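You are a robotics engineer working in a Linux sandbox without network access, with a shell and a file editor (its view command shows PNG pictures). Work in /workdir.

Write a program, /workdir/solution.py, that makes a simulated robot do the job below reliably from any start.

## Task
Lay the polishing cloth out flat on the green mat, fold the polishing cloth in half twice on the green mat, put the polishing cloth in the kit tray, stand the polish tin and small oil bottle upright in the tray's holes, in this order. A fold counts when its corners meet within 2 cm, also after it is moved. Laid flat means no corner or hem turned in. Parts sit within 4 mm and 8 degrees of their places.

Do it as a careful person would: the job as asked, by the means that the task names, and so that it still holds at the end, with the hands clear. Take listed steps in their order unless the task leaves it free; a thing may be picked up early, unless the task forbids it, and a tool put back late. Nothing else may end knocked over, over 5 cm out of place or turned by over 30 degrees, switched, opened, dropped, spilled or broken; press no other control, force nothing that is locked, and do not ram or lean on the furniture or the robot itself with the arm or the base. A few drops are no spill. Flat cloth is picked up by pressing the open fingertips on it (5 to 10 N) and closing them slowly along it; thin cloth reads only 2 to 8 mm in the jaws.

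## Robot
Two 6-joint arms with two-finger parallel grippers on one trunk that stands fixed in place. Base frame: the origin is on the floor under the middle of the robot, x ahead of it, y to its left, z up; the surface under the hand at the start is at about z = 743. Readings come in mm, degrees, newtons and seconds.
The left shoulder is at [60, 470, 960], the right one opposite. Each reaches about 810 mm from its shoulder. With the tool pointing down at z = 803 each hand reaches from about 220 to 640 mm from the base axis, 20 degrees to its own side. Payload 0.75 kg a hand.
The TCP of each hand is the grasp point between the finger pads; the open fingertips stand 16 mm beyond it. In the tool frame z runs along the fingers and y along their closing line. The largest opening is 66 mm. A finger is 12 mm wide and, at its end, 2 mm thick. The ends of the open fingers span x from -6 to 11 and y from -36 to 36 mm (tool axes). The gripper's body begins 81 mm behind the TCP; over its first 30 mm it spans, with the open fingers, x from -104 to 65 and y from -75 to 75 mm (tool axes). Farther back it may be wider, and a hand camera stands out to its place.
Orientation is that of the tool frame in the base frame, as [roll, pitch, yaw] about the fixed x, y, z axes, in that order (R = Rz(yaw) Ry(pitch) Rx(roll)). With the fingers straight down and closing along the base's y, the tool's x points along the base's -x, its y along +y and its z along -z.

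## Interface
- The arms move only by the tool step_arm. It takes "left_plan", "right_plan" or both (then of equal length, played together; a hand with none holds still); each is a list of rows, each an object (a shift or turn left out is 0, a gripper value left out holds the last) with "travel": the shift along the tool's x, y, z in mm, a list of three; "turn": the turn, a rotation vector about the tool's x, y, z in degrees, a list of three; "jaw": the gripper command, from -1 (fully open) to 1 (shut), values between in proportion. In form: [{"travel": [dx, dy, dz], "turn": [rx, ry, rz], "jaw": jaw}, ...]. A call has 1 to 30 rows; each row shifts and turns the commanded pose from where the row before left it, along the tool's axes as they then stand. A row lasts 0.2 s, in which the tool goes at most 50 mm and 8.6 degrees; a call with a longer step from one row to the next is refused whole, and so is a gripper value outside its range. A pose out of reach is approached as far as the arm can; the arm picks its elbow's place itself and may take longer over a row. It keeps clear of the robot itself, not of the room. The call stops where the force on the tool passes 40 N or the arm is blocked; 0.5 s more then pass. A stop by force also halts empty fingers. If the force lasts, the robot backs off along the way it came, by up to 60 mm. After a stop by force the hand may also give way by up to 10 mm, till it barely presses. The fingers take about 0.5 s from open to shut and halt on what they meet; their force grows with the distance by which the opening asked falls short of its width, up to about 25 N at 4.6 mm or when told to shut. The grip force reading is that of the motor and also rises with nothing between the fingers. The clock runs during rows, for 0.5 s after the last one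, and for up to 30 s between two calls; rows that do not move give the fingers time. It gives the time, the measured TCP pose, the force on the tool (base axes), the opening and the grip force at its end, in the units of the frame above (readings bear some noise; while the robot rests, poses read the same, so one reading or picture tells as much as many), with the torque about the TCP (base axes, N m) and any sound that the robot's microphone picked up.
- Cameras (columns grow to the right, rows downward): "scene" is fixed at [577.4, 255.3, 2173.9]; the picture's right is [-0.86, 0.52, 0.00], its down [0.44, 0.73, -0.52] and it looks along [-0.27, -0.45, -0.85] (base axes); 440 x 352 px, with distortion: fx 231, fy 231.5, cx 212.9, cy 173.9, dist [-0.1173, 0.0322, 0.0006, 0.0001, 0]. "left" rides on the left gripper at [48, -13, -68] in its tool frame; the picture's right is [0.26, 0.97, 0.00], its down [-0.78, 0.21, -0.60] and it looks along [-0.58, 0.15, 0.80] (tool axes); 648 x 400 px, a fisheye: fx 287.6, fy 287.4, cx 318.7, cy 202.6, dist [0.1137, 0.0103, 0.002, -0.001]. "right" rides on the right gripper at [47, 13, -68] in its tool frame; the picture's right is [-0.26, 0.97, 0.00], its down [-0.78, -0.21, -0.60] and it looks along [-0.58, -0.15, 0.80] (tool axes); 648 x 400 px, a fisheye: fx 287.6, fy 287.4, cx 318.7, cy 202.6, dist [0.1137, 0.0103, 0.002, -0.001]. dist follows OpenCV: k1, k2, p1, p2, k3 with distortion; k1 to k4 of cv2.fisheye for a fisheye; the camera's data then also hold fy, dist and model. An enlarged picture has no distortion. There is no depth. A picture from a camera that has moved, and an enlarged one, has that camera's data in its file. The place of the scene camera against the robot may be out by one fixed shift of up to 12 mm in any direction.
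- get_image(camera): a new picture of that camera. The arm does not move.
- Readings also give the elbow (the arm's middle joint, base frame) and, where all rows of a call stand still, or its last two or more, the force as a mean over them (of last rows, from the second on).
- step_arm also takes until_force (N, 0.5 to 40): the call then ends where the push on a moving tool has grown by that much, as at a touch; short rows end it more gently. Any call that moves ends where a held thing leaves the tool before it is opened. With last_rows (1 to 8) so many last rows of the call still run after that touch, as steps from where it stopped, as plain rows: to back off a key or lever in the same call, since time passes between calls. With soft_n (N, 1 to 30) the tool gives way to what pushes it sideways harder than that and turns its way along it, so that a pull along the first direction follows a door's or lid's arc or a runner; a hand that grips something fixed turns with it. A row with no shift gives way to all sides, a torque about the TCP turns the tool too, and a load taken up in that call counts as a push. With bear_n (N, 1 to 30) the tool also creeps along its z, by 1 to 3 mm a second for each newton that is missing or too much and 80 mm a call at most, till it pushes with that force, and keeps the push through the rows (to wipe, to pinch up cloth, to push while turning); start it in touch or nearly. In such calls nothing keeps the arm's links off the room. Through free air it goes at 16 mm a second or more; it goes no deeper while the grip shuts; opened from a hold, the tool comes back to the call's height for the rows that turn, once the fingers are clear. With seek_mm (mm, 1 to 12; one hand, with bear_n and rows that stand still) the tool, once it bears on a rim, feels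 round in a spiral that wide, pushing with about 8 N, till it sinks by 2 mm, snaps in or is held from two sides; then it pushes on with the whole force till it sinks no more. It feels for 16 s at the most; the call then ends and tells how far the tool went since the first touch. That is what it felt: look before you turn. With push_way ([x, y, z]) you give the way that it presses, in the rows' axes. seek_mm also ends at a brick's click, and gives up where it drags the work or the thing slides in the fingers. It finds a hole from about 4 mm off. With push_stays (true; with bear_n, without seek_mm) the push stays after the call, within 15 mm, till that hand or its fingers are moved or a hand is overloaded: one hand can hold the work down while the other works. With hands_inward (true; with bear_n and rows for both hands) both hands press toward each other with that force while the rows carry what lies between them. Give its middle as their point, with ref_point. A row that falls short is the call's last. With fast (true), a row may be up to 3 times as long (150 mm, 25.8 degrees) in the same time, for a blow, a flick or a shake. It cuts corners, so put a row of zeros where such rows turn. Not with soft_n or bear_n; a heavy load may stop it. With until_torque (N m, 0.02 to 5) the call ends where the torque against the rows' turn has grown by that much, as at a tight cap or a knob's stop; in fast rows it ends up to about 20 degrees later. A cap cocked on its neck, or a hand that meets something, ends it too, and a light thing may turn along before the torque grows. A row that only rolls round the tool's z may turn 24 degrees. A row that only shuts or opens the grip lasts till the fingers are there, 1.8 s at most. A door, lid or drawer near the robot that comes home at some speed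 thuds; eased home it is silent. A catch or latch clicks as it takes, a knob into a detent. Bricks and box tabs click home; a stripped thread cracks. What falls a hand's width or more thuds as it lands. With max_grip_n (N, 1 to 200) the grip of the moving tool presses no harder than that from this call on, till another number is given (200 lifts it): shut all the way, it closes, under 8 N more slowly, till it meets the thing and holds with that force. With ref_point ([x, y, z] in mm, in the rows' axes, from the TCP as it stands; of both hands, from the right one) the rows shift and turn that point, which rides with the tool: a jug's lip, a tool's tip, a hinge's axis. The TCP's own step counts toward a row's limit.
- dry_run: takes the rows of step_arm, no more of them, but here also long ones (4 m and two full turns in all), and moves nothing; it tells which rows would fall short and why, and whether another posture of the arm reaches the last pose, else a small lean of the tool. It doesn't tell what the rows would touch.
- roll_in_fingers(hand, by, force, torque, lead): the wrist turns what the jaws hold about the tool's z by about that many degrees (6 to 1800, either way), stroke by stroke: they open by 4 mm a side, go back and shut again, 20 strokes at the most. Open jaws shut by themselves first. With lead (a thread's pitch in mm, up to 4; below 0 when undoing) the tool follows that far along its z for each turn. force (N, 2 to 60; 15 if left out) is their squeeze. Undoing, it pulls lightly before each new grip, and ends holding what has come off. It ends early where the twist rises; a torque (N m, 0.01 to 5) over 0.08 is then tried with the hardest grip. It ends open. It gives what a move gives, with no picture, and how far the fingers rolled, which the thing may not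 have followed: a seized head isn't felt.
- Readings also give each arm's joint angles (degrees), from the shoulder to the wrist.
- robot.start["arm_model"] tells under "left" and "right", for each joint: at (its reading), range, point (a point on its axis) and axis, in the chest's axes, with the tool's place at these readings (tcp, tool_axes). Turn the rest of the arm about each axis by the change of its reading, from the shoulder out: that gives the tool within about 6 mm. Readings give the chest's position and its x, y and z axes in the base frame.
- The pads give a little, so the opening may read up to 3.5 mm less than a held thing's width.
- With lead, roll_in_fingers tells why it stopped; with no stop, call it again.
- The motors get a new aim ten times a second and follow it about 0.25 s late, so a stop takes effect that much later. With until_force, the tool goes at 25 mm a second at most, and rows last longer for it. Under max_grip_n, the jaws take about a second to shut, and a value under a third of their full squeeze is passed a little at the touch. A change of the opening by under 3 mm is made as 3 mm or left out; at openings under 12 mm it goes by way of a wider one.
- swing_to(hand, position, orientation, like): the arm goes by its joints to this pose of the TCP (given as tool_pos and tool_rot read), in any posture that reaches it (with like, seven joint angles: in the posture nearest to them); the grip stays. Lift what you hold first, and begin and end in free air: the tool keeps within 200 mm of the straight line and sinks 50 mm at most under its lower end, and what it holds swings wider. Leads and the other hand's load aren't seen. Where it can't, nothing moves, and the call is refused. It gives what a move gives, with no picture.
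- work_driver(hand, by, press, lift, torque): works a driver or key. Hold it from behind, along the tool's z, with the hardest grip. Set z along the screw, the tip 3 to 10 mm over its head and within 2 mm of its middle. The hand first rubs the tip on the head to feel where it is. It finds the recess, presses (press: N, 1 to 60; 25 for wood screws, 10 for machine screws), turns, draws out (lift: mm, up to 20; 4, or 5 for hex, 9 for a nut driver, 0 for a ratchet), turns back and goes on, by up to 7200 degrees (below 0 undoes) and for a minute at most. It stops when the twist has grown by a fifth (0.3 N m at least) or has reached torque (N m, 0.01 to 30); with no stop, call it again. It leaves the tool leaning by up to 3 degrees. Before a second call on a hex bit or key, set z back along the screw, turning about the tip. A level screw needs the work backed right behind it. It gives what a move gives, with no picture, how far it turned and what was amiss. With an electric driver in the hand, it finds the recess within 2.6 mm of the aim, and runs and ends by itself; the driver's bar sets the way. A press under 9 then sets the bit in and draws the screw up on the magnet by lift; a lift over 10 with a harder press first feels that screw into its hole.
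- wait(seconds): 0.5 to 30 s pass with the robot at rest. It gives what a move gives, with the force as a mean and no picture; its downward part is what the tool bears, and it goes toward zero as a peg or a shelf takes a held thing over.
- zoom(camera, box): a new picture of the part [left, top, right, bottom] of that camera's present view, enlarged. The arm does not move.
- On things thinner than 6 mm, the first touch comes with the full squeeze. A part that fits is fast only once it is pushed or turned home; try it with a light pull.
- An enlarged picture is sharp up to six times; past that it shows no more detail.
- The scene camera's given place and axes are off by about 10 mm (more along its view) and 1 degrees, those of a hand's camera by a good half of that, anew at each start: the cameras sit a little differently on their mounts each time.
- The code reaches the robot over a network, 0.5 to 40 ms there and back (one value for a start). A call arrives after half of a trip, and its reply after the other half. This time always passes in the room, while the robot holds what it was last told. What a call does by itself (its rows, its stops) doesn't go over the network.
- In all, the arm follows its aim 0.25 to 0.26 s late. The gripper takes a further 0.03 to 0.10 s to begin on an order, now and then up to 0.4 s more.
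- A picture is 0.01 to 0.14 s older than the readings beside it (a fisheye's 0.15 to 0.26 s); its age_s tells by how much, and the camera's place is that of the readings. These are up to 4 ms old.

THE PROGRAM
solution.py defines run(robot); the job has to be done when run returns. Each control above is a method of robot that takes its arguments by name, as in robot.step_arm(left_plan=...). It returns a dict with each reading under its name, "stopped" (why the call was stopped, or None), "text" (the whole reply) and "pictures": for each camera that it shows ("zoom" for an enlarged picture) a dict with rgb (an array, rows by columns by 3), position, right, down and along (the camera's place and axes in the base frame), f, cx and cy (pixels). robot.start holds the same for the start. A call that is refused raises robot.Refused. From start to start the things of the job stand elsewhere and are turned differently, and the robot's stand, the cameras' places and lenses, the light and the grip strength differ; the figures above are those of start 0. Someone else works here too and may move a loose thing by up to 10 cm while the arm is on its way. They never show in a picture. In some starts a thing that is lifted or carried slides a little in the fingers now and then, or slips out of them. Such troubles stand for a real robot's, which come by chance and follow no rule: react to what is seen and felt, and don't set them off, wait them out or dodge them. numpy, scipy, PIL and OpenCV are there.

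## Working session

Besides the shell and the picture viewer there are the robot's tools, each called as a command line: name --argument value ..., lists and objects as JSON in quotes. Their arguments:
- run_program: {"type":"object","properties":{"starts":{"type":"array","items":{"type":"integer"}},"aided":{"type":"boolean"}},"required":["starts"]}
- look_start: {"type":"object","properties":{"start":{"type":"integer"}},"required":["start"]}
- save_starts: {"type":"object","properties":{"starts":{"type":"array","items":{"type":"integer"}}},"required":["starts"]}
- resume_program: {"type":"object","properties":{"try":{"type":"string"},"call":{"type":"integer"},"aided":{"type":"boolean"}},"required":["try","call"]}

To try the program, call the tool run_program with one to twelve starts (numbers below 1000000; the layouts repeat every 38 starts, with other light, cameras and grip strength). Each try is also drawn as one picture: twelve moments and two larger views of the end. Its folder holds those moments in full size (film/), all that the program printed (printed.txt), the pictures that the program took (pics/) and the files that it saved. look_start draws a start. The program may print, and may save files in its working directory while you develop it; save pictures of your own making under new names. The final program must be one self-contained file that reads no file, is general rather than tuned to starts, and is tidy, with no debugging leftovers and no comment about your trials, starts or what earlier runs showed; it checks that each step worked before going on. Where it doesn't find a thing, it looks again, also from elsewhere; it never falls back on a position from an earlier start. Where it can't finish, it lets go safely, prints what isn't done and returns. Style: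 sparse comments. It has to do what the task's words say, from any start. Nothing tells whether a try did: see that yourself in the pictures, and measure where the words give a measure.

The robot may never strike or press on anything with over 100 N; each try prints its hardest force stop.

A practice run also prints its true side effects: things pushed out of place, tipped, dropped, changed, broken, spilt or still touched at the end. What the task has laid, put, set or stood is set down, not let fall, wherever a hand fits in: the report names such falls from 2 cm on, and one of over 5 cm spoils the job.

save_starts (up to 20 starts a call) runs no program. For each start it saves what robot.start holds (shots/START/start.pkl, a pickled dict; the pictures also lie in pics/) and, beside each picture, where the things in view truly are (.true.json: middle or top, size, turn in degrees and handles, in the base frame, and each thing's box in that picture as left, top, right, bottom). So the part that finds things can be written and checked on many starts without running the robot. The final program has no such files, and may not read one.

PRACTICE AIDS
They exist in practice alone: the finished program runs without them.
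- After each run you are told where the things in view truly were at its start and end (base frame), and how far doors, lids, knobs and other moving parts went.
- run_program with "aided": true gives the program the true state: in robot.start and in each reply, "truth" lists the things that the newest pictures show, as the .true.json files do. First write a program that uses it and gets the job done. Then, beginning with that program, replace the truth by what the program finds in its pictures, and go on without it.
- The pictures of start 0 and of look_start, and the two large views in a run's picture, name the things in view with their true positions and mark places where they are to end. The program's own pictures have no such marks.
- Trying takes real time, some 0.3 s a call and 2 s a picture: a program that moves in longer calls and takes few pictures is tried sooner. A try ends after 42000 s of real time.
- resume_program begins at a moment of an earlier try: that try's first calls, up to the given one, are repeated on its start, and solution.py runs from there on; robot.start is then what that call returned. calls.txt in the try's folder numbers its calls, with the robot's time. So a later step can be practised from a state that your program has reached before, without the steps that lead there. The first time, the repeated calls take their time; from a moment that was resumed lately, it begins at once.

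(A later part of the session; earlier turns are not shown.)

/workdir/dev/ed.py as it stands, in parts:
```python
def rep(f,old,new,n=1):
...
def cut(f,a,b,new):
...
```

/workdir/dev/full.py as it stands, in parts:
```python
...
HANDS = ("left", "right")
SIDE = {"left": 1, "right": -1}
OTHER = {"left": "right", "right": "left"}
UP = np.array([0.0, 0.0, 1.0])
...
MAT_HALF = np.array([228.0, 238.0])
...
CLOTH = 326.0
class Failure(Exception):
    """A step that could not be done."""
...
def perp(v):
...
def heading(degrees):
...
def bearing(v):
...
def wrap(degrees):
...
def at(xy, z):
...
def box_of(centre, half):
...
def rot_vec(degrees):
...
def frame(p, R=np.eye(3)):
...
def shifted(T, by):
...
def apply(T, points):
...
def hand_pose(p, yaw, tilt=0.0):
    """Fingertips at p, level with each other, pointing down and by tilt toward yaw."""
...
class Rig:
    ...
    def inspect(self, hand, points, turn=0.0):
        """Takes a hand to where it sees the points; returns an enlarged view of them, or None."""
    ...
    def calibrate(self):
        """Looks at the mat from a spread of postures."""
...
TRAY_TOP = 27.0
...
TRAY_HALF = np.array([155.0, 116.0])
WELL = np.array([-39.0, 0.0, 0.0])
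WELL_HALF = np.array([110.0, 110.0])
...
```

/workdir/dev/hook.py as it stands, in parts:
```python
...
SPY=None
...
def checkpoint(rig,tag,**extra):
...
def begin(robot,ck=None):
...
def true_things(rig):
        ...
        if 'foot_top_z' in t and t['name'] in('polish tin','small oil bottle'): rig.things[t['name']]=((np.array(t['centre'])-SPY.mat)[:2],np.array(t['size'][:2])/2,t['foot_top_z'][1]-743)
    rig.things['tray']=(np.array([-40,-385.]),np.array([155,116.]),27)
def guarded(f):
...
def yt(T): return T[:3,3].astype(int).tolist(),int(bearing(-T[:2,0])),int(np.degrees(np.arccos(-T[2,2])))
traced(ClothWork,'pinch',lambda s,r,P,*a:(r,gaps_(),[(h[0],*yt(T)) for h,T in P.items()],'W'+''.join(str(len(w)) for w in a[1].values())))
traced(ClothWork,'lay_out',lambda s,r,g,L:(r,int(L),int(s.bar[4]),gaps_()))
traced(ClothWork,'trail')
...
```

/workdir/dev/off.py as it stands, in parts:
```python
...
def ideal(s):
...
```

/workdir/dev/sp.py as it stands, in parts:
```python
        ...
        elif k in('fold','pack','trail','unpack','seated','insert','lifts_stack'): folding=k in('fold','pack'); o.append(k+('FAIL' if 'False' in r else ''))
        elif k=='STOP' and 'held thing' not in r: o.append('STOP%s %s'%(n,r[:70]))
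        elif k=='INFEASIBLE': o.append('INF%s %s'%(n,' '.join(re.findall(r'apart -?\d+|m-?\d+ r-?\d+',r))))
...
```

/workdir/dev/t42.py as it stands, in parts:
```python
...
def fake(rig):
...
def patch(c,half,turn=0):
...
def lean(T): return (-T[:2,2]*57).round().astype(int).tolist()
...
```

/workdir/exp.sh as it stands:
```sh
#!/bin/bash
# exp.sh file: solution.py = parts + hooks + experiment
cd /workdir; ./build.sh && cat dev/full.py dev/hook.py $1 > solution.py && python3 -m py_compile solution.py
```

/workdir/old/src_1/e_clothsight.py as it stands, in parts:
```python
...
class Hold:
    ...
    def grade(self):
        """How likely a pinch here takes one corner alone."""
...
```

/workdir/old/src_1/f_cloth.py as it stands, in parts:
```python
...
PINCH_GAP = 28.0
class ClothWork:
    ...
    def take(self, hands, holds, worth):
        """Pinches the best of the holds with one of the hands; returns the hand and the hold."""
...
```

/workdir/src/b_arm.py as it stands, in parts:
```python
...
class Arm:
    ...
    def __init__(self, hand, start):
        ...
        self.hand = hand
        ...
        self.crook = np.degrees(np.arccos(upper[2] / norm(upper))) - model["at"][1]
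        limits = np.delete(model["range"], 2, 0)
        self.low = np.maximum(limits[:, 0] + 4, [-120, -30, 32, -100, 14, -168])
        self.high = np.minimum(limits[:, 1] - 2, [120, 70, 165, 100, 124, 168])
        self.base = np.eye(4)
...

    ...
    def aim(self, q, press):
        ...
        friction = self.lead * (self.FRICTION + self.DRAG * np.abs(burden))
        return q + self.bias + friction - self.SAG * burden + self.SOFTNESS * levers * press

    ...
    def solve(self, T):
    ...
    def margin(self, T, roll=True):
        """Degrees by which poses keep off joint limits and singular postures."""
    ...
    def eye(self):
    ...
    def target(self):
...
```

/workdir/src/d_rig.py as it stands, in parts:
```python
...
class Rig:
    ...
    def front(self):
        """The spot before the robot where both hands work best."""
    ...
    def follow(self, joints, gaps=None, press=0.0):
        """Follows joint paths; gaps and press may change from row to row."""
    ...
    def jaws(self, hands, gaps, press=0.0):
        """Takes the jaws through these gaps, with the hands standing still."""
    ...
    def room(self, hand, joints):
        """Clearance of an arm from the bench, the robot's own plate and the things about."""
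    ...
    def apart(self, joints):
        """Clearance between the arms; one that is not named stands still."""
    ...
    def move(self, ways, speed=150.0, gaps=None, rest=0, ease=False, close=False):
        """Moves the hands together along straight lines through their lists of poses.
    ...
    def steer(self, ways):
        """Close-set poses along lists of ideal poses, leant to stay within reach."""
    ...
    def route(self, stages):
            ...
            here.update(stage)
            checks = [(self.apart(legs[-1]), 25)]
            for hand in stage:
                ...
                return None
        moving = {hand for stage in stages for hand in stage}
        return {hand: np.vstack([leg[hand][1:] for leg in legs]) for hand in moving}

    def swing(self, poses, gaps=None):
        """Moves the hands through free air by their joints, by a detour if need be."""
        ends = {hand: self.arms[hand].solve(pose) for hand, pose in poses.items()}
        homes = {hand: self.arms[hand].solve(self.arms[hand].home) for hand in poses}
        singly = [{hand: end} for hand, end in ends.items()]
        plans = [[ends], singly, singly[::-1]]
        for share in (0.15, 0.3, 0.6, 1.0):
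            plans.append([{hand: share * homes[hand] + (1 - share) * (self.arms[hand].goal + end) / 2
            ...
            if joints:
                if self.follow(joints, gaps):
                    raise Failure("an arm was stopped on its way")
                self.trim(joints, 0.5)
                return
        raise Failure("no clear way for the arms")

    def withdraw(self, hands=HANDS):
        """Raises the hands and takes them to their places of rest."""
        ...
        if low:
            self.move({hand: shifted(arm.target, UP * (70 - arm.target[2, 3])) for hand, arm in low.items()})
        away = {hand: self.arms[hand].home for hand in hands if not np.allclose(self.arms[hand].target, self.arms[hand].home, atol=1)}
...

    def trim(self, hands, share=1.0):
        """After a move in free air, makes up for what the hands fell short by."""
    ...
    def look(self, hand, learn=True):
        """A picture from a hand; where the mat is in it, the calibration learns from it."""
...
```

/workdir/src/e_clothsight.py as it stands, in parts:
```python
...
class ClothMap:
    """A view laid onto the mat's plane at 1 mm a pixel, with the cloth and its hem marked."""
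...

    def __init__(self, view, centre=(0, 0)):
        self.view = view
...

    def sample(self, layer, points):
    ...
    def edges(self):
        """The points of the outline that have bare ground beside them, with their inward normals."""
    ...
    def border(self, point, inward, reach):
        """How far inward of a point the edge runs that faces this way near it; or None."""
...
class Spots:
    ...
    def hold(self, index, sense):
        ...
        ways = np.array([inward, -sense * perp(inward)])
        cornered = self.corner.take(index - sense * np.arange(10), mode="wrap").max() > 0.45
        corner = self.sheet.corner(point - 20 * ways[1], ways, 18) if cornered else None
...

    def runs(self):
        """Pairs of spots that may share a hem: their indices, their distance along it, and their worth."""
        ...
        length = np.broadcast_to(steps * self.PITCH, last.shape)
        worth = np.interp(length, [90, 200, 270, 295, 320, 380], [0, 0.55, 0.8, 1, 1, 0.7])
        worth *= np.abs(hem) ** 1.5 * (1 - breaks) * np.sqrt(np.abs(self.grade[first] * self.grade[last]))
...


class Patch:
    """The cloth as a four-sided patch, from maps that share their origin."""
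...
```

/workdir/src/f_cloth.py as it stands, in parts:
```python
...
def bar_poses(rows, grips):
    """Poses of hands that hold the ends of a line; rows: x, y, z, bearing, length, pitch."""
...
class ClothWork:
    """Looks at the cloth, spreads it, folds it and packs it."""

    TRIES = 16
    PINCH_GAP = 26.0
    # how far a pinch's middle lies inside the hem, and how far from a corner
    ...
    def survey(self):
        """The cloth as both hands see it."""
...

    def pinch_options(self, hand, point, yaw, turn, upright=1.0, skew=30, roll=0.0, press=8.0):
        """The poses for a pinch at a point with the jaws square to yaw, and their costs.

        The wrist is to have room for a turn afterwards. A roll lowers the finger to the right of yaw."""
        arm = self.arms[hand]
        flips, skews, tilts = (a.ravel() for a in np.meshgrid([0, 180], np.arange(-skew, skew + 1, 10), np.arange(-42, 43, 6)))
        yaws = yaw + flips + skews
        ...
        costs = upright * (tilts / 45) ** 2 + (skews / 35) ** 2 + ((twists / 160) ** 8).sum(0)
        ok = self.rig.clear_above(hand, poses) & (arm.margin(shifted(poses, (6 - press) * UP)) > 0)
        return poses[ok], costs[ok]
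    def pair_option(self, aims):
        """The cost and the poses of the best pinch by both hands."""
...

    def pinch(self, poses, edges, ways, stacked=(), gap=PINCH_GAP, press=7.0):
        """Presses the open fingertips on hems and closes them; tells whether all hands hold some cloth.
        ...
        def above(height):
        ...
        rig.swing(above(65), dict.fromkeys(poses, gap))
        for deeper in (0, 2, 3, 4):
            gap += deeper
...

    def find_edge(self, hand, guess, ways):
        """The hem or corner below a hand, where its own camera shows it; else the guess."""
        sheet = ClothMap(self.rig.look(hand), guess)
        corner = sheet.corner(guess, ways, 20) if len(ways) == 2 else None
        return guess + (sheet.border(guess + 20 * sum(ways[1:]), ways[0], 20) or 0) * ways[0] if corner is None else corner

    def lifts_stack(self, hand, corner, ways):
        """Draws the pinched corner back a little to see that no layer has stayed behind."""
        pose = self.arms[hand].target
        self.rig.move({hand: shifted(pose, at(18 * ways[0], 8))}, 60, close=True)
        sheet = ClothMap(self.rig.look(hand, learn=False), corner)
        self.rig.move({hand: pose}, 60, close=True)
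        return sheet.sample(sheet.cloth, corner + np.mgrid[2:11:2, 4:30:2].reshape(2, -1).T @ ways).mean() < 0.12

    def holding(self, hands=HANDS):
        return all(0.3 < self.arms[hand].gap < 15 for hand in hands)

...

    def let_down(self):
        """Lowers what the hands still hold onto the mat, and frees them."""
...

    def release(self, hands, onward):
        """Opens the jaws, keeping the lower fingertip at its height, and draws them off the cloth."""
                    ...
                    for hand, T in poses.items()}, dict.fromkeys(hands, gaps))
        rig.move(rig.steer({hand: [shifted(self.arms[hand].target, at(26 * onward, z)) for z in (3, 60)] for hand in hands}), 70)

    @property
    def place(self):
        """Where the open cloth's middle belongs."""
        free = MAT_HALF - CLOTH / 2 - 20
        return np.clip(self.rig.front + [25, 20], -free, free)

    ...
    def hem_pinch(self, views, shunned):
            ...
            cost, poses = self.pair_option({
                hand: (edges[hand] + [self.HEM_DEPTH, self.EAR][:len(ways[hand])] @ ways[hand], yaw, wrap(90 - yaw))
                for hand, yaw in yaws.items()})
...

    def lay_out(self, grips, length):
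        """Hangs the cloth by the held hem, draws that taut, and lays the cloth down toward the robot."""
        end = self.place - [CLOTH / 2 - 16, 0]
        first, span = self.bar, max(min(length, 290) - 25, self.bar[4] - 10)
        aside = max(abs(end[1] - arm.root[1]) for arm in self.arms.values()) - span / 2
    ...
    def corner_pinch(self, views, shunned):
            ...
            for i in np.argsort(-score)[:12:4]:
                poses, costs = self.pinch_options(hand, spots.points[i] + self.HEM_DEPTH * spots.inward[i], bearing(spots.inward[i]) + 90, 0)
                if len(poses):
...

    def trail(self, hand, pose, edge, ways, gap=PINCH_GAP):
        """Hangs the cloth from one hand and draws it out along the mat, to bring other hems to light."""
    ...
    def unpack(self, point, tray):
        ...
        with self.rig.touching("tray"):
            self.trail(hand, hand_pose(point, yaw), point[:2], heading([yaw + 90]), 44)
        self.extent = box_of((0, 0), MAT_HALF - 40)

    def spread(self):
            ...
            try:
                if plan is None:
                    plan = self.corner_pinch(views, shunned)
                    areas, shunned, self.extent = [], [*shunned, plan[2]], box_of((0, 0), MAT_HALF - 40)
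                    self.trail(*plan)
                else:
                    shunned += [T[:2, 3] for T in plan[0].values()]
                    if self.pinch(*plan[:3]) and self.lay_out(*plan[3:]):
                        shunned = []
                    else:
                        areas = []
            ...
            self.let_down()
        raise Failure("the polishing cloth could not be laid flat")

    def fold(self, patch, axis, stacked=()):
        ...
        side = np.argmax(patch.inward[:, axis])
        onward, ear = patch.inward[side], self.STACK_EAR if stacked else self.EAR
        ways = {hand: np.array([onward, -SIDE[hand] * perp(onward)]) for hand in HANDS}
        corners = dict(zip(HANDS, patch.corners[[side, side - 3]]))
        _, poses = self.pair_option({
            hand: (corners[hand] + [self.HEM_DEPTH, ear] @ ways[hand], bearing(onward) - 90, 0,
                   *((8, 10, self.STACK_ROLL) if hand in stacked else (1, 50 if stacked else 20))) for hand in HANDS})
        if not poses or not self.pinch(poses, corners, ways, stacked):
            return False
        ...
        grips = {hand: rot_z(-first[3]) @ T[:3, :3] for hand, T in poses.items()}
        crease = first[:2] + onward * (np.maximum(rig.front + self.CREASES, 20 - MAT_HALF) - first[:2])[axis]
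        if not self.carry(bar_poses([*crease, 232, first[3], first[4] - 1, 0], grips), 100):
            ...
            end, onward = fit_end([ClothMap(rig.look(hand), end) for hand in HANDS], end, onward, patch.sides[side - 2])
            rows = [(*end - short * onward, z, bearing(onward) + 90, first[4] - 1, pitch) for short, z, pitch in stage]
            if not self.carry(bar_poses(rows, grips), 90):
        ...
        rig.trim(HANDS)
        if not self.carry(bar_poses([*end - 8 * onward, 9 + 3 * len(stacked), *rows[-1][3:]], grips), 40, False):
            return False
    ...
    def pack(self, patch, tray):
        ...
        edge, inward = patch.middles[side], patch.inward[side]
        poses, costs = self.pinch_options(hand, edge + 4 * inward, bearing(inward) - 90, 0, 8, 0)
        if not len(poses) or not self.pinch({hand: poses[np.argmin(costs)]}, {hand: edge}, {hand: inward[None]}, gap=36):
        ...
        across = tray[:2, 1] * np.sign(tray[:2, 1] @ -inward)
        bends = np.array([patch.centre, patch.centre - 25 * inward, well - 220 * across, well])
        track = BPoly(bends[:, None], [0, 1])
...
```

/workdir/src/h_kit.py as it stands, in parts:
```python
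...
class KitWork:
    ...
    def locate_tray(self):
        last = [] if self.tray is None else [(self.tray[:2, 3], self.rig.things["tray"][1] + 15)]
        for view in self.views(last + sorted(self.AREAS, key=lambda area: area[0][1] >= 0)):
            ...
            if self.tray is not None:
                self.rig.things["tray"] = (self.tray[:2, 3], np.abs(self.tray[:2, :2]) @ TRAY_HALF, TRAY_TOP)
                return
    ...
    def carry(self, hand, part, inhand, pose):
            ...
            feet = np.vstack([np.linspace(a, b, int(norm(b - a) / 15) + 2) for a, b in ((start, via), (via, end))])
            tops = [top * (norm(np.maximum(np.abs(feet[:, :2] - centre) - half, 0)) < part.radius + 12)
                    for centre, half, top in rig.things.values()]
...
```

```bash
cd /workdir/dev && python3 - <<'E'
from ed import *
F='src/f_cloth.py'; D='src/d_rig.py'; E_='src/e_clothsight.py'; B='src/b_arm.py'
cut(D,'            checks = [(self.apart(legs[-1]), 25)]','    def swing(','''        moving = {hand for stage in stages for hand in stage}
        joints = {hand: np.vstack([legs[0][hand][:1], *(leg[hand][1:] for leg in legs)]) for hand in moving}
        checks = [(self.apart(joints), 25)]
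        for hand, path in joints.items():
            checks += [(self.room(hand, path), 25), (self.arms[hand].place(path)[:, 2, 3], 100)]
        if any(gaps.min() < min(wanted, gaps[0] - 5, gaps[-1] - 5) for gaps, wanted in checks):
            return None
        return {hand: path[1:] for hand, path in joints.items()}

''')
rep(D,'def swing(self, poses, gaps=None):','def swing(self, poses, gaps=None, spare=1):')
rep(D,'''                if self.follow(joints, gaps):
                    raise Failure("an arm was stopped on its way")
                self.trim(joints, 0.5)
                return
''','''                if not self.follow(joints, gaps):
                    return self.trim(joints, 0.5)
                if spare:
                    return self.swing(poses, gaps, spare - 1)
                raise Failure("an arm was stopped on its way")
''')
rep(D,'self.move({hand: shifted(arm.target, UP * (70 - arm.target[2, 3])) for hand, arm in low.items()})','self.move(self.steer({hand: shifted(arm.target, UP * (70 - arm.target[2, 3])) for hand, arm in low.items()}), close=True)')
rep(B,'''        limits = np.delete(model["range"], 2, 0)
        self.low = np.maximum(limits[:, 0] + 4,''','''        self.stops = np.delete(model["range"], 2, 0).T
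        self.low = np.maximum(self.stops[0] + 4,''')
rep(B,'limits[:, 1] - 2','self.stops[1] - 2')
rep(B,'        return q + self.bias + friction - self.SAG * burden + self.SOFTNESS * levers * press','''        command = q + self.bias + friction - self.SAG * burden + self.SOFTNESS * levers * press
        return np.clip(command, self.stops[0] + 0.4, self.stops[1] - 0.4)''')
cut(F,'    PINCH_GAP = 26.0','    def __init__','''    PINCH_GAP = 24.0
    # how far a pinch's middle lies inside the hem, and how far from a corner or a crease
    HEM_DEPTH = 4.5
    EAR = 28.0
    CREASE_EAR = 14.0
    STACK_ROLL = 5.0
    # where the two creases are to lie, from the spot before the robot
    CREASES = np.array([-95.0, -175.0])
    # the way of a hem that is folded over: distance short of the other hem, height, pitch
    ARC = [(158, 165, 0), (135, 135, 5), (90, 92, 12), (50, 50, 20), (24, 26, 25)]

''')
rep(F,'skew=30, roll=0.0, press=8.0):','skew=30, roll=1.5):')
rep(F,'(arm.margin(shifted(poses, (6 - press) * UP)) > 0)','(arm.solve(poses)[:, 1] < arm.high[1] - 1.5)')
rep(F,'def pinch_options(self, hand, point, yaw, turn,','def pinch_options(self, hand, point, inward, turn=0.0,')
rep(F,'''        """The poses for a pinch at a point with the jaws square to yaw, and their costs.

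        The wrist is to have room for a turn afterwards. A roll lowers the finger to the right of yaw."""
        arm = self.arms[hand]
''','''        """The poses for a pinch at a point with the jaws closing along inward, and their costs.

        The wrist is to have room for a turn afterwards. The roll lowers the outer finger."""
        arm, yaw = self.arms[hand], bearing(inward) - 90
''')
rep(F,'ways[hand], yaw, wrap(90 - yaw))','ways[hand], ways[hand][0], wrap(90 - yaw))')
rep(F,'spots.inward[i], bearing(spots.inward[i]) + 90, 0)','spots.inward[i], spots.inward[i])')
rep(F,'edge + 4 * inward, bearing(inward) - 90, 0, 8, 0)','edge + 4 * inward, inward, 0, 8, 0)')
cut(F,'        for deeper in (0, 2, 3, 4):','    def find_edge','''        for deeper, roll in ((0, 0), (1, 3), (3, -3), (5, 1)):
            gap += deeper
            for hand, pose in empty.items():
                edge, inward = self.find_edge(hand, edges[hand], ways[hand]), ways[hand][0]
                empty[hand] = frame(pose[:3, 3] + at(edge - edges[hand] + deeper / 2 * inward, 0),
                                    rot_vec(at(-roll * perp(inward), 0)) @ pose[:3, :3])
                edges[hand] = edge
            rig.move(above(16), 70, dict.fromkeys(empty, gap), rest=1, close=True)
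            rig.trim(empty)
            rig.move(above(0), 30, close=True)
            self.scoop(empty, ways, gap)
            empty = {hand: T for hand, T in empty.items() if self.arms[hand].gap < 0.9
                     or hand in stacked and not self.lifts_stack(hand, edges[hand], ways[hand])}
            if not empty:
                break
            rig.move({hand: shifted(self.arms[hand].target, -12 * UP) for hand in empty}, 50, close=True)
            rig.jaws(empty, [14, gap])
            rig.move({hand: [above(12)[hand], above(55)[hand]] for hand in empty}, 80, close=True)
        return not empty and self.holding(poses)

    def scoop(self, poses, ways, gap):
        """Closes the jaws on the mat with the inner fingers all but standing still, and lifts the hands a little."""
        rig, share = self.rig, np.arange(1, 13) / 12
        strides = {hand: at(0.4 * gap * T[:2, 1] * np.sign(T[:2, 1] @ ways[hand][0]), 0) for hand, T in poses.items()}
        joints = {hand: self.arms[hand].solve(np.array([shifted(T, k * strides[hand]) for k in share])) for hand, T in poses.items()}
        rig.jaws(poses, [gap] * 2, [self.PRESS / 2, self.PRESS])
        rig.follow(joints, dict.fromkeys(poses, gap * (1 - share[1::2].repeat(2))), self.PRESS)
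        rig.jaws(poses, [0, 0, 0], [self.PRESS, self.PRESS, 0])
        rig.move({hand: shifted(T, strides[hand] + 20 * UP) for hand, T in poses.items()}, 60, dict.fromkeys(poses, 0), close=True)

''')
rep(F,', gap=PINCH_GAP, press=7.0):',', gap=PINCH_GAP):')
rep(F,'    PINCH_GAP = 24.0\n','    PINCH_GAP = 24.0\n    PRESS = 7.0\n')
cut(F,'        corner = sheet.corner(guess, ways, 20) if','    def holding','''        corner = sheet.corner(guess, ways, 20) if len(ways) == 2 else None
        guess = guess if corner is None else corner
        return guess + (sheet.border(guess + 24 * sum(ways[1:]), ways[0], 20) or 0) * ways[0]

    def lifts_stack(self, hand, corner, ways):
        """Draws the pinched corner back a little to see that no layer has stayed behind."""
        pose = self.arms[hand].target
        self.rig.move({hand: shifted(pose, at(12 * ways[0], 8))}, 60, close=True)
        sheet = ClothMap(self.rig.look(hand, learn=False), corner)
        self.rig.move({hand: pose}, 60, close=True)
        return sheet.sample(sheet.cloth, corner + np.mgrid[4:13:2, 16:42:2].reshape(2, -1).T @ ways).mean() < 0.15

''')
cut(F,'    def let_down(self):','    def release(','''    def attempt(self, step, *arguments):
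        """Runs a step and leaves the hands free, whatever comes of it; tells whether it worked."""
        try:
            return step(*arguments)
        except Failure as failure:
            print("Trying again:", failure)
            return False
        finally:
            self.let_down()

    def let_down(self):
        """Draws what the hands still hold out on the mat, and frees them."""
        holders = [hand for hand in HANDS if self.holding([hand])]
        shut = [hand for hand in HANDS if hand not in holders and self.arms[hand].gap < 15]
        if shut:
            self.rig.jaws(shut, [self.PINCH_GAP])
        if holders:
            self.rig.withdraw([hand for hand in HANDS if hand not in holders])
            middle = np.mean([self.arms[hand].target[:3, 3] for hand in holders], 0)
            end = self.place + [-120, 170 * np.mean([SIDE[hand] for hand in holders])]
            shift = at((end - middle[:2]) * min(middle[2] / 250, 1), 15 - middle[2])
            with contextlib.suppress(Failure):
                self.carry({hand: shifted(self.arms[hand].target, shift) for hand in holders}, 120)
            self.release(holders, -np.eye(2)[0] * (middle[2] > 50))
        if holders or shut:
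            self.extent = box_of((0, 0), MAT_HALF - 40)

''')
rep(F,'for z in (3, 60)] for hand in hands}), 70)','for z in (3, 60)] for hand in hands}), 70, close=True)')
cut(F,'            try:\n                if plan is None:','        raise Failure("the polishing cloth could not be laid flat")','''            if plan is None:
                plan = self.corner_pinch(views, shunned)
                self.attempt(self.trail, *plan)
                areas, shunned = [], [*shunned, plan[2]]
            elif self.attempt(self.lay_out, *plan):
                shunned = []
            else:
                areas, shunned = [], shunned + [T[:2, 3] for T in plan[0].values()]
''')
rep(F,'''    def lay_out(self, grips, length):
        """Hangs the cloth by the held hem, draws that taut, and lays the cloth down toward the robot."""
''','''    def lay_out(self, poses, edges, ways, grips, length):
        """Hangs the cloth by a hem, draws that taut, and lays the cloth down toward the robot."""
        if not self.pinch(poses, edges, ways):
            return False
''')
rep(F,'min(length, 290) - 25','min(length, 270) - 20')
rep('dev/hook.py',"lambda s,r,g,L:(r,int(L)","lambda s,r,*a:(r,int(a[-1])")
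cut(F,'        onward, ear = patch.inward[side]','        ways = {hand: np.array([onward','        onward = patch.inward[side]\n')
cut(F,'''        _, poses = self.pair_option({
            hand: (corners[hand]''','        if not poses or not self.pinch(poses, corners','''        aims = {hand: (corners[hand] + [self.HEM_DEPTH, self.EAR] @ ways[hand], onward, 0, 1, 20) for hand in HANDS}
        for hand in stacked:
            aims[hand] = (*aims[hand][:3], 8, 10, self.STACK_ROLL)
            aims[OTHER[hand]] = (corners[OTHER[hand]] + [self.HEM_DEPTH, self.CREASE_EAR] @ ways[OTHER[hand]], onward, 0, 1, 50)
        _, poses = self.pair_option(aims)
''')
rep(F,'''        crease = first[:2] + onward''','''        aside = (first[:2] - np.mean(list(corners.values()), 0)) @ perp(onward)
        crease = first[:2] + onward''')
rep(F,'rows = [(*end - short * onward, z,','rows = [(*end + aside * perp(onward) - short * onward, z,')
rep(F,'[*end - 8 * onward, 9 + 3','[*rows[-1][:2] + 10 * onward, 9 + 3')
rep(E_,'[90, 200, 270, 295, 320, 380], [0, 0.55, 0.8, 1, 1, 0.7]','[90, 200, 245, 270, 310, 380], [0, 0.6, 0.8, 1, 1, 0.6]')
cut(E_,'        cornered = self.corner.take','    def runs','''        behind = self.corner.take(index - sense * np.arange(13), mode="wrap")
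        beside = self.grade.take(index - sense * (np.argmax(behind) - 7), mode="wrap")
        cornered = behind.max() > 0.4 and beside > 0.5 * self.grade[index]
        corner = self.sheet.corner(point - np.argmax(behind) * self.PITCH * ways[1], ways, 10) if cornered else None
        return (point, ways[:1]) if corner is None else (corner, ways)

''')
rep(F,'''            self.trail(hand, hand_pose(point, yaw), point[:2], heading([yaw + 90]), 44)
        self.extent = box_of((0, 0), MAT_HALF - 40)
''','''            self.trail(hand, hand_pose(point, yaw), point[:2], heading([yaw + 90]), 44)
''')
rep(F,'well - 220 * across, well])','well - 220 * across, well - 120 * across, well])')
E
cat > t52.py <<'E'
# fold 2 + pack dry test with perturbed strips
from t42 import *
seen=set(); rng=np.random.default_rng(1)
for s in (7,18,10,1,26):
    o=[]
    for dx,turn in ((0,0),(-15,0),(15,0),(0,6),(0,-6),(-12,-5)):
        rig=ideal(s); W=ClothWork(fake(rig)); r=[]; _p,_r=W.pinch,W.release
        W.pinch=lambda P,*a,**k:(r.extend(sum([yt(T) for T in P.values()],())),_p(P,*a,**k))[1]
        W.release=lambda H,*a:(r.append(lean(rig.arms['right'].target)[1]),_r(H,*a))
        W.find_edge=lambda h,g,w:g; W.lifts_stack=lambda *a:True; rig.look=lambda *a,**k:None; full.ClothMap=lambda *a:None; full.fit_end=lambda S,m,o,w:(m,o)
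        c=np.array([max(rig.front[0]+W.CREASES[0],-208)+72+dx,W.place[1]])
        try: r.append('ok' if W.fold(patch(c,[81,163],turn),1,['right']) else 'NO')
        except Failure as e: r.append(str(e)[:12])
        o.append(' '.join(map(str,r)))
    print(s,' | '.join(o))
E
cd ..; ./build.sh; cd dev; python3 t52.py
```

```text
7 -50 40 0 4 -14 ok | -50 40 0 4 -10 ok | NO | NO | -46 35 -6 4 -10 ok | -45 35 -5 4 -9 ok
18 -50 40 0 4 -14 ok | -50 40 0 4 -10 ok | NO | NO | -46 35 -6 4 -10 ok | -45 35 -5 4 -9 ok
10 -30 35 0 4 -14 ok | -30 35 0 4 -10 ok | -31 41 0 4 -20 ok | -35 41 6 4 -20 ok | -27 35 -6 4 -10 ok | -26 35 -5 4 -5 ok
1 -30 35 0 4 -25 ok | -21 41 0 4 -20 ok | -30 35 0 4 -31 ok | -34 35 6 4 -34 ok | -27 35 -6 4 -21 ok | -26 35 -5 4 -15 ok
26 -1 36 0 4 -36 ok | -1 36 0 4 -35 ok | -11 35 0 4 -36 ok | -15 35 6 4 -35 ok | -7 36 -6 4 -31 ok | -6 36 -5 4 -31 ok
```

```bash
cd /workdir/dev && cat > t53.py <<'E'
from t42 import *
for s,yr in ((7,-185),(7,-170),(10,-143),(26,-110),(26,-87)):
    rig=ideal(s); W=ClothWork(fake(rig)); print('right end y',yr)
    for turn in (5,0,-5,-10,-15,-20):
        o=[]
        for x in range(270,361,15):
            r=['--']
            def pin(P,*a): r[0]='%d,%d'%(wrap(yt(P['left'])[0]-turn),yt(P['left'])[1])+('' if yt(P['right'])[1]<7 else '*'); return False
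            W.pinch=pin; P=patch(np.zeros(2),[81,163],turn); P.corners+=np.array([x,yr])-rig.mat[:2]-P.corners[0]; W.fold(P,1,['right']); o.append(r[0])
        print('  ',turn,*o)
E
python3 t53.py
```

```text
right end y -185
   5 -- -- -50,40 -- -- -- --
   0 -- -- -50,40 -50,40 -- -- --
   -5 -- -- -50,40 -50,40 -- -- --
   -10 -- -50,34 -41,41 -50,40 -- -- --
   -15 -- -50,34 -41,41 -41,41 -- -- --
   -20 -- -40,35 -31,41 -41,41 -- -- --
right end y -170
   5 -- -- -50,34 -50,34 -50,40 -50,40 --
   0 -- -- -41,41 -41,41 -50,40 -50,40 --
   -5 -- -50,28* -40,35 -41,41 -41,41 -50,40 -50,40
   -10 -- -50,28* -31,41 -31,41 -41,41 -41,41 -50,40
   -15 -- -50,28* -31,41 -31,41 -31,41 -41,41 -50,40
   -20 -- -40,35 -21,41 -31,41 -31,41 -31,41 --
right end y -143
   5 -- -40,29* -30,35 -31,41 -31,41 -40,35 -41,41
   0 -- -30,29* -30,35 -30,35 -30,35 -31,41 -31,41
   -5 -- -30,29* -21,35 -21,41 -30,35 -30,35 -31,41
   -10 -- -20,29* -21,35 -21,35 -21,41 -21,41 -30,35
   -15 -50,22* -20,29* -21,35 -11,41 -21,35 -21,35 -21,41
   -20 -50,22* -20,29* -11,35 -11,35 -11,41 -11,41 -21,41
right end y -110
   5 -- -- -- -- -- -- --
   0 -- -- -- -- -- -- --
   -5 -- -- -- -- -- -- --
   -10 -- -- -- -- -- -- --
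   -15 -- -- -- -- -- -- --
   -20 -- -- -- -- -- -- --
right end y -87
   5 -30,17* -1,30* -11,35 -11,35 169,23 -11,35 -11,35
   0 -30,17* 0,30* -1,36 -1,36 -1,36 -11,35 -11,35
   -5 -- -- -- -- -- -- --
   -10 -- -- -- -- -- -- --
   -15 -- -- -- -- -- -- --
   -20 -- -- -- -- -- -- --
```

```bash
cd /workdir/dev && python3 - <<'E'
from ed import *
F='src/f_cloth.py'
cut(F,'        crease = first[:2] + onward','            return False\n        end = crease','''        crease = np.maximum(rig.front + self.CREASES, 22 - MAT_HALF)
        if axis:
            crease = first[:2] + onward * (crease[1] - first[1])
        else:
            crease, onward = np.array([crease[0], self.place[1]]), heading(-1)
        if not self.carry(bar_poses([*crease, 232, bearing(onward) + 90, first[4] - 1, 0], grips), 100):
''')
rep(F,'[-95.0, -175.0]','[-100.0, -175.0]')
cut(F,'        free = MAT_HALF - CLOTH / 2 - 20','\n\n    @property\n    def bar','''        free = MAT_HALF - CLOTH / 2
        return np.clip(self.rig.front + [25, 25], 24 - free, free - 15)''')
rep('src/h_kit.py','np.abs(self.tray[:2, :2]) @ TRAY_HALF, TRAY_TOP','np.abs(self.tray[:2, :2]) @ TRAY_HALF - 12, TRAY_TOP')
rep('src/h_kit.py','self.rig.things["tray"][1] + 15','self.rig.things["tray"][1] + 27')
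rep('src/h_kit.py','< part.radius + 12)','< part.radius + 18)')
rep('dev/hook.py','np.array([155,116.])','np.array([143,104.])')
E
cat > e20.py <<'E'
@guarded
def run(robot):
    global SNAP
    SNAP=False
    rig=begin(robot); rig.calibrate(); true_things(rig); W=ClothWork(rig); W.TRIES=7; K=KitWork(rig); K.tray=frame([-40,-385,0])
    for cycle in range(2):
        if time.time()-SPY.t0>1000: break
        SNAP=False; P=W.spread(); checkpoint(rig,'flat',P=P); SNAP=True
        if W.attempt(W.fold,P,0):
            P=W.survey(); checkpoint(rig,'strip',P=P)
            if W.attempt(W.fold,P,1,['right']):
                P=W.survey(); K.locate_tray(); checkpoint(rig,'packet',P=P,tray=K.tray)
                if P.area<.3*CLOTH**2 and W.attempt(W.pack,P,K.tray):
                    well=apply(K.tray,WELL); P=Patch([ClothMap(rig.inspect('right',box_of(well,WELL_HALF)),well)]); checkpoint(rig,'packed',P=P,tray=K.tray)
                    if cycle==0 and time.time()-SPY.t0<900: W.attempt(W.unpack,P.centre,K.tray)
                    else: break
E
sed -i "s/elif k=='STOP' and 'held thing' not in r: o.append('STOP%s %s'%(n,r\[:70\]))/elif k=='STOP' and 'held thing' not in r: o.append('STOP%s %s'%(n,re.sub(r'^short.*row \\\\d+:','',r)[:50]))/" sp.py
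cd .. && ./exp.sh dev/e20.py && cd dev && python3 t42.py | sed 's/\[P /P/; s/True//g; s/\[\[/[/g; s/\]\]/]/g' | sed -n '1p;4p;5p;8p;12p'
```

```text
0 [493 -19] P[389 -90 1 430 90 1] R [17 0] [17 -6]  P [667 -30 35 517 0 4] R [-29 23] [11 -14]  P [445 0 1] R [0 -1] ] ap18 j2 -5.3
3 [443 131] P[347 -90 1 477 90 1] R [23 0] [12 -10]  P [616 -1 36 554 0 4] R [-34 14] [10 -35]  P [507 0 1] R [0 -1] ] ap19 j2 -4.6
7 [393 -69] P[410 -90 1 395 90 1] R [17 5] [17 0]  P [699 -50 40 496 0 4] R [-23 22] [11 -14]  P [446 0 1] R [0 -1] ] ap22 j2 -5.6
18 [543 -69] P[445 -90 1 432 90 1] R [17 5] [17 0]  P [701 -50 40 501 0 4] R [-23 22] [11 -14]  P [451 0 1] R [0 -1] ] ap22 j2 -5.0
26 [393 131] P[339 -90 1 471 90 1] R [23 0] [12 -10]  P [616 -1 36 554 0 4] R [-34 14] [10 -35]  P [507 0 1] R [0 -1] ] ap19 j2 -4.6
```

run_program --starts '[10,20,11,28,21,3,0,26]' --aided true

```text
start 10: the program ran to its end; ended at 588 s after 420 calls; force stops 0; side effects: none; picture: runs/040_start10/film.png
truly, at the start (base frame, mm): polishing cloth middle [373.0, -40.0, 757.0], its own corners [[345.0, 59.0, 753.0], [378.0, -47.0, 744.0], [452.0, -190.0, 747.0], [308.0, 12.0, 744.0]], 27% lying open; green mat top [393.0, -19.0, 743.0], turned -90.0 degrees; kit tray top [314.0, -404.0, 745.0], turned -90.0 degrees; polish tin middle [247.0, 307.0, 754.0], turned 86.0 degrees; small oil bottle middle [528.0, 299.0, 777.0], turned 171.0 degrees; kit tray middle [353.0, -404.0, 755.0], turned -90.0 degrees
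truly, at the end (base frame, mm): polishing cloth middle [316.0, -396.0, 751.0], its own corners [[390.0, -306.0, 746.0], [395.0, -338.0, 757.0], [396.0, -316.0, 748.0], [398.0, -326.0, 747.0]], 26% lying open; green mat top [393.0, -19.0, 743.0], turned -90.0 degrees; kit tray top [314.0, -404.0, 745.0], turned -90.0 degrees; polish tin middle [247.0, 307.0, 754.0], turned 86.0 degrees; small oil bottle middle [528.0, 299.0, 777.0], turned 171.0 degrees; kit tray middle [353.0, -404.0, 755.0], turned -90.0 degrees; teal dowel middle [302.0, -749.0, 783.0], turned -90.0 degrees; teal dowel middle [340.0, -749.0, 783.0], turned -90.0 degrees

start 20: the program ran to its end; ended at 503 s after 371 calls; force stops 0; side effects: none; picture: runs/040_start20/film.png
truly, at the start (base frame, mm): polishing cloth middle [432.0, 46.0, 760.0], its own corners [[352.0, 112.0, 744.0], [425.0, 29.0, 744.0], [572.0, 14.0, 744.0], [357.0, 48.0, 753.0]], 21% lying open; green mat top [443.0, 81.0, 743.0], turned -90.0 degrees; kit tray top [364.0, -304.0, 745.0], turned -90.0 degrees; polish tin middle [618.0, 404.0, 754.0], turned -167.0 degrees; small oil bottle middle [300.0, 378.0, 777.0], turned -22.0 degrees; kit tray middle [403.0, -304.0, 755.0], turned -90.0 degrees
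truly, at the end (base frame, mm): polishing cloth middle [385.0, 20.0, 746.0], its own corners [[472.0, 179.0, 744.0], [441.0, -145.0, 745.0], [433.0, -154.0, 755.0], [470.0, 153.0, 755.0]], 48% lying open; green mat top [443.0, 81.0, 743.0], turned -90.0 degrees; kit tray top [364.0, -304.0, 745.0], turned -90.0 degrees; polish tin middle [618.0, 404.0, 754.0], turned -167.0 degrees; small oil bottle middle [300.0, 378.0, 777.0], turned -22.0 degrees; kit tray middle [403.0, -304.0, 755.0], turned -90.0 degrees; teal dowel middle [352.0, -649.0, 783.0], turned -90.0 degrees; teal dowel middle [390.0, -649.0, 783.0], turned -90.0 degrees; teal dowel middle [428.0, -649.0, 783.0], turned -90.0 degrees; teal dowel middle [466.0, -649.0, 783.0], turned -90.0 degrees; dowel holder middle [428.0, -649.0, 751.0], turned -90.0 degrees; teal dowel middle [504.0, -649.0, 783.0], turned -90.0 degrees

start 11: the program ran to its end; ended at 295 s after 229 calls; force stops 0; side effects: none; picture: runs/040_start11/film.png
truly, at the start (base frame, mm): polishing cloth middle [401.0, -46.0, 757.0], its own corners [[327.0, 48.0, 744.0], [412.0, -49.0, 744.0], [512.0, -138.0, 744.0], [331.0, -57.0, 744.0]], 27% lying open; green mat top [393.0, 31.0, 743.0], turned -90.0 degrees; kit tray top [314.0, -354.0, 745.0], turned -90.0 degrees; polish tin middle [355.0, 324.0, 754.0], turned 81.0 degrees; small oil bottle middle [434.0, 327.0, 777.0], turned 94.0 degrees; kit tray middle [353.0, -354.0, 755.0], turned -90.0 degrees
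truly, at the end (base frame, mm): polishing cloth middle [320.0, -356.0, 750.0], its own corners [[402.0, -295.0, 746.0], [421.0, -279.0, 747.0], [416.0, -304.0, 749.0], [364.0, -284.0, 751.0]], 28% lying open; green mat top [393.0, 31.0, 743.0], turned -90.0 degrees; kit tray top [314.0, -354.0, 745.0], turned -90.0 degrees; polish tin middle [355.0, 324.0, 754.0], turned 81.0 degrees; small oil bottle middle [434.0, 327.0, 777.0], turned 94.0 degrees; kit tray middle [353.0, -354.0, 755.0], turned -90.0 degrees; teal dowel middle [302.0, -699.0, 783.0], turned -90.0 degrees; teal dowel middle [340.0, -699.0, 783.0], turned -90.0 degrees; teal dowel middle [378.0, -699.0, 783.0], turned -90.0 degrees; four-slot shelf middle [383.0, 730.0, 746.0], turned -90.0 degrees; teal dowel middle [416.0, -699.0, 783.0], turned -90.0 degrees

start 28: the program ran to its end; ended at 711 s after 450 calls; force stops 0; side effects: none; picture: runs/040_start28/film.png
truly, at the start (base frame, mm): polishing cloth middle [496.0, -29.0, 759.0], its own corners [[412.0, 34.0, 744.0], [478.0, -44.0, 744.0], [646.0, -105.0, 744.0], [428.0, -52.0, 744.0]], 27% lying open; green mat top [443.0, -19.0, 743.0], turned -90.0 degrees; kit tray top [364.0, -404.0, 745.0], turned -90.0 degrees; polish tin middle [374.0, 289.0, 754.0], turned -87.0 degrees; small oil bottle middle [513.0, 261.0, 777.0], turned 16.0 degrees
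truly, at the end (base frame, mm): polishing cloth middle [439.0, -6.0, 757.0], its own corners [[453.0, -29.0, 744.0], [319.0, -139.0, 751.0], [439.0, -73.0, 757.0], [513.0, 124.0, 744.0]], 39% lying open; green mat top [443.0, -19.0, 743.0], turned -90.0 degrees; kit tray top [364.0, -404.0, 745.0], turned -90.0 degrees; polish tin middle [374.0, 289.0, 754.0], turned -87.0 degrees; small oil bottle middle [513.0, 261.0, 777.0], turned 16.0 degrees; kit tray middle [403.0, -404.0, 755.0], turned -90.0 degrees; four-slot shelf middle [433.0, 680.0, 746.0], turned -90.0 degrees; three-slot shelf middle [523.0, 680.0, 746.0], turned -90.0 degrees
EXC Failure('the polishing cloth could not be laid flat')

start 21: the program ran to its end; ended at 386 s after 273 calls; force stops 0; side effects: none; picture: runs/040_start21/film.png
truly, at the start (base frame, mm): polishing cloth middle [471.0, -24.0, 758.0], its own corners [[387.0, 30.0, 744.0], [482.0, -38.0, 744.0], [614.0, -57.0, 756.0], [391.0, -19.0, 745.0]], 24% lying open; green mat top [443.0, -69.0, 743.0], turned -90.0 degrees; kit tray top [364.0, -454.0, 745.0], turned -90.0 degrees; polish tin middle [392.0, 234.0, 754.0], turned -136.0 degrees; small oil bottle middle [477.0, 231.0, 777.0], turned 65.0 degrees; kit tray middle [403.0, -454.0, 755.0], turned -90.0 degrees
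truly, at the end (base frame, mm): polishing cloth middle [367.0, -460.0, 749.0], its own corners [[440.0, -389.0, 748.0], [442.0, -389.0, 746.0], [447.0, -397.0, 767.0], [439.0, -371.0, 746.0]], 27% lying open; green mat top [443.0, -69.0, 743.0], turned -90.0 degrees; kit tray top [364.0, -454.0, 745.0], turned -90.0 degrees; polish tin middle [392.0, 234.0, 754.0], turned -136.0 degrees; small oil bottle middle [477.0, 231.0, 777.0], turned 65.0 degrees; kit tray middle [403.0, -454.0, 755.0], turned -90.0 degrees; four-slot shelf middle [433.0, 630.0, 746.0], turned -90.0 degrees; teal dowel middle [352.0, -799.0, 783.0], turned -90.0 degrees; teal dowel middle [390.0, -799.0, 783.0], turned -90.0 degrees; teal dowel middle [428.0, -799.0, 783.0], turned -90.0 degrees; teal dowel middle [466.0, -799.0, 783.0], turned -90.0 degrees; dowel holder middle [428.0, -799.0, 751.0], turned -90.0 degrees; yellow sample disc middle [652.0, 581.0, 773.0], turned -90.0 degrees; teal dowel middle [504.0, -799.0, 783.0], turned -90.0 degrees

start 3: the program ran to its end; ended at 592 s after 419 calls; force stops 0; side effects: none; picture: runs/040_start3/film.png
truly, at the start (base frame, mm): polishing cloth middle [380.0, 110.0, 761.0], its own corners [[317.0, 189.0, 744.0], [388.0, 115.0, 744.0], [488.0, 10.0, 744.0], [319.0, 130.0, 748.0]], 21% lying open; green mat top [443.0, 131.0, 743.0], turned -90.0 degrees; kit tray top [364.0, -254.0, 745.0], turned -90.0 degrees; polish tin middle [497.0, 422.0, 754.0], turned 90.0 degrees; small oil bottle middle [262.0, 423.0, 777.0], turned -114.0 degrees; kit tray middle [403.0, -254.0, 755.0], turned -90.0 degrees
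truly, at the end (base frame, mm): polishing cloth middle [358.0, -247.0, 751.0], its own corners [[408.0, -145.0, 766.0], [427.0, -160.0, 753.0], [422.0, -151.0, 746.0], [409.0, -191.0, 761.0]], 27% lying open; green mat top [443.0, 131.0, 743.0], turned -90.0 degrees; kit tray top [364.0, -254.0, 745.0], turned -90.0 degrees; polish tin middle [497.0, 422.0, 754.0], turned 90.0 degrees; small oil bottle middle [262.0, 423.0, 777.0], turned -114.0 degrees; kit tray middle [403.0, -254.0, 755.0], turned -90.0 degrees; teal dowel middle [352.0, -599.0, 783.0], turned -90.0 degrees; teal dowel middle [390.0, -599.0, 783.0], turned -90.0 degrees; teal dowel middle [428.0, -599.0, 783.0], turned -90.0 degrees; teal dowel middle [466.0, -599.0, 783.0], turned -90.0 degrees; dowel holder middle [428.0, -599.0, 751.0], turned -90.0 degrees; teal dowel middle [504.0, -599.0, 783.0], turned -90.0 degrees

start 0: the program ran to its end; ended at 344 s after 238 calls; force stops 0; side effects: none; picture: runs/040_start0/film.png
truly, at the start (base frame, mm): polishing cloth middle [527.0, -31.0, 758.0], its own corners [[487.0, 74.0, 751.0], [524.0, -35.0, 744.0], [611.0, -105.0, 747.0], [472.0, 26.0, 749.0]], 24% lying open; green mat top [493.0, -19.0, 743.0], turned -90.0 degrees; kit tray top [414.0, -404.0, 745.0], turned -90.0 degrees; polish tin middle [313.0, 280.0, 754.0], turned -92.0 degrees; small oil bottle middle [448.0, 271.0, 777.0], turned 172.0 degrees; kit tray middle [453.0, -404.0, 755.0], turned -90.0 degrees
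truly, at the end (base frame, mm): polishing cloth middle [413.0, -409.0, 749.0], its own corners [[493.0, -331.0, 746.0], [496.0, -335.0, 747.0], [486.0, -323.0, 755.0], [477.0, -347.0, 752.0]], 26% lying open; green mat top [493.0, -19.0, 743.0], turned -90.0 degrees; kit tray top [414.0, -404.0, 745.0], turned -90.0 degrees; polish tin middle [313.0, 280.0, 754.0], turned -92.0 degrees; small oil bottle middle [448.0, 271.0, 777.0], turned 172.0 degrees; kit tray middle [453.0, -404.0, 755.0], turned -90.0 degrees; four-slot shelf middle [483.0, 680.0, 746.0], turned -90.0 degrees; teal dowel middle [402.0, -749.0, 783.0], turned -90.0 degrees; teal dowel middle [440.0, -749.0, 783.0], turned -90.0 degrees; teal dowel middle [478.0, -749.0, 783.0], turned -90.0 degrees; teal dowel middle [516.0, -749.0, 783.0], turned -90.0 degrees

start 26: the program ran to its end; ended at 721 s after 470 calls; force stops 0; side effects: none; picture: runs/040_start26/film.png
truly, at the start (base frame, mm): polishing cloth middle [347.0, 136.0, 759.0], its own corners [[265.0, 191.0, 744.0], [342.0, 139.0, 744.0], [487.0, 90.0, 744.0], [275.0, 114.0, 744.0]], 27% lying open; green mat top [393.0, 131.0, 743.0], turned -90.0 degrees; kit tray top [314.0, -254.0, 745.0], turned -90.0 degrees; polish tin middle [280.0, 436.0, 754.0], turned 155.0 degrees; small oil bottle middle [506.0, 416.0, 777.0], turned 86.0 degrees; kit tray middle [353.0, -254.0, 755.0], turned -90.0 degrees
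truly, at the end (base frame, mm): polishing cloth middle [446.0, 73.0, 745.0], its own corners [[292.0, -87.0, 760.0], [575.0, -58.0, 744.0], [606.0, 227.0, 758.0], [287.0, 230.0, 755.0]], 98% lying open; green mat top [393.0, 131.0, 743.0], turned -90.0 degrees; kit tray top [314.0, -254.0, 745.0], turned -90.0 degrees; polish tin middle [280.0, 436.0, 754.0], turned 155.0 degrees; small oil bottle middle [506.0, 416.0, 777.0], turned 86.0 degrees; kit tray middle [353.0, -254.0, 755.0], turned -90.0 degrees
EXC Failure('the polishing cloth could not be laid flat')
```

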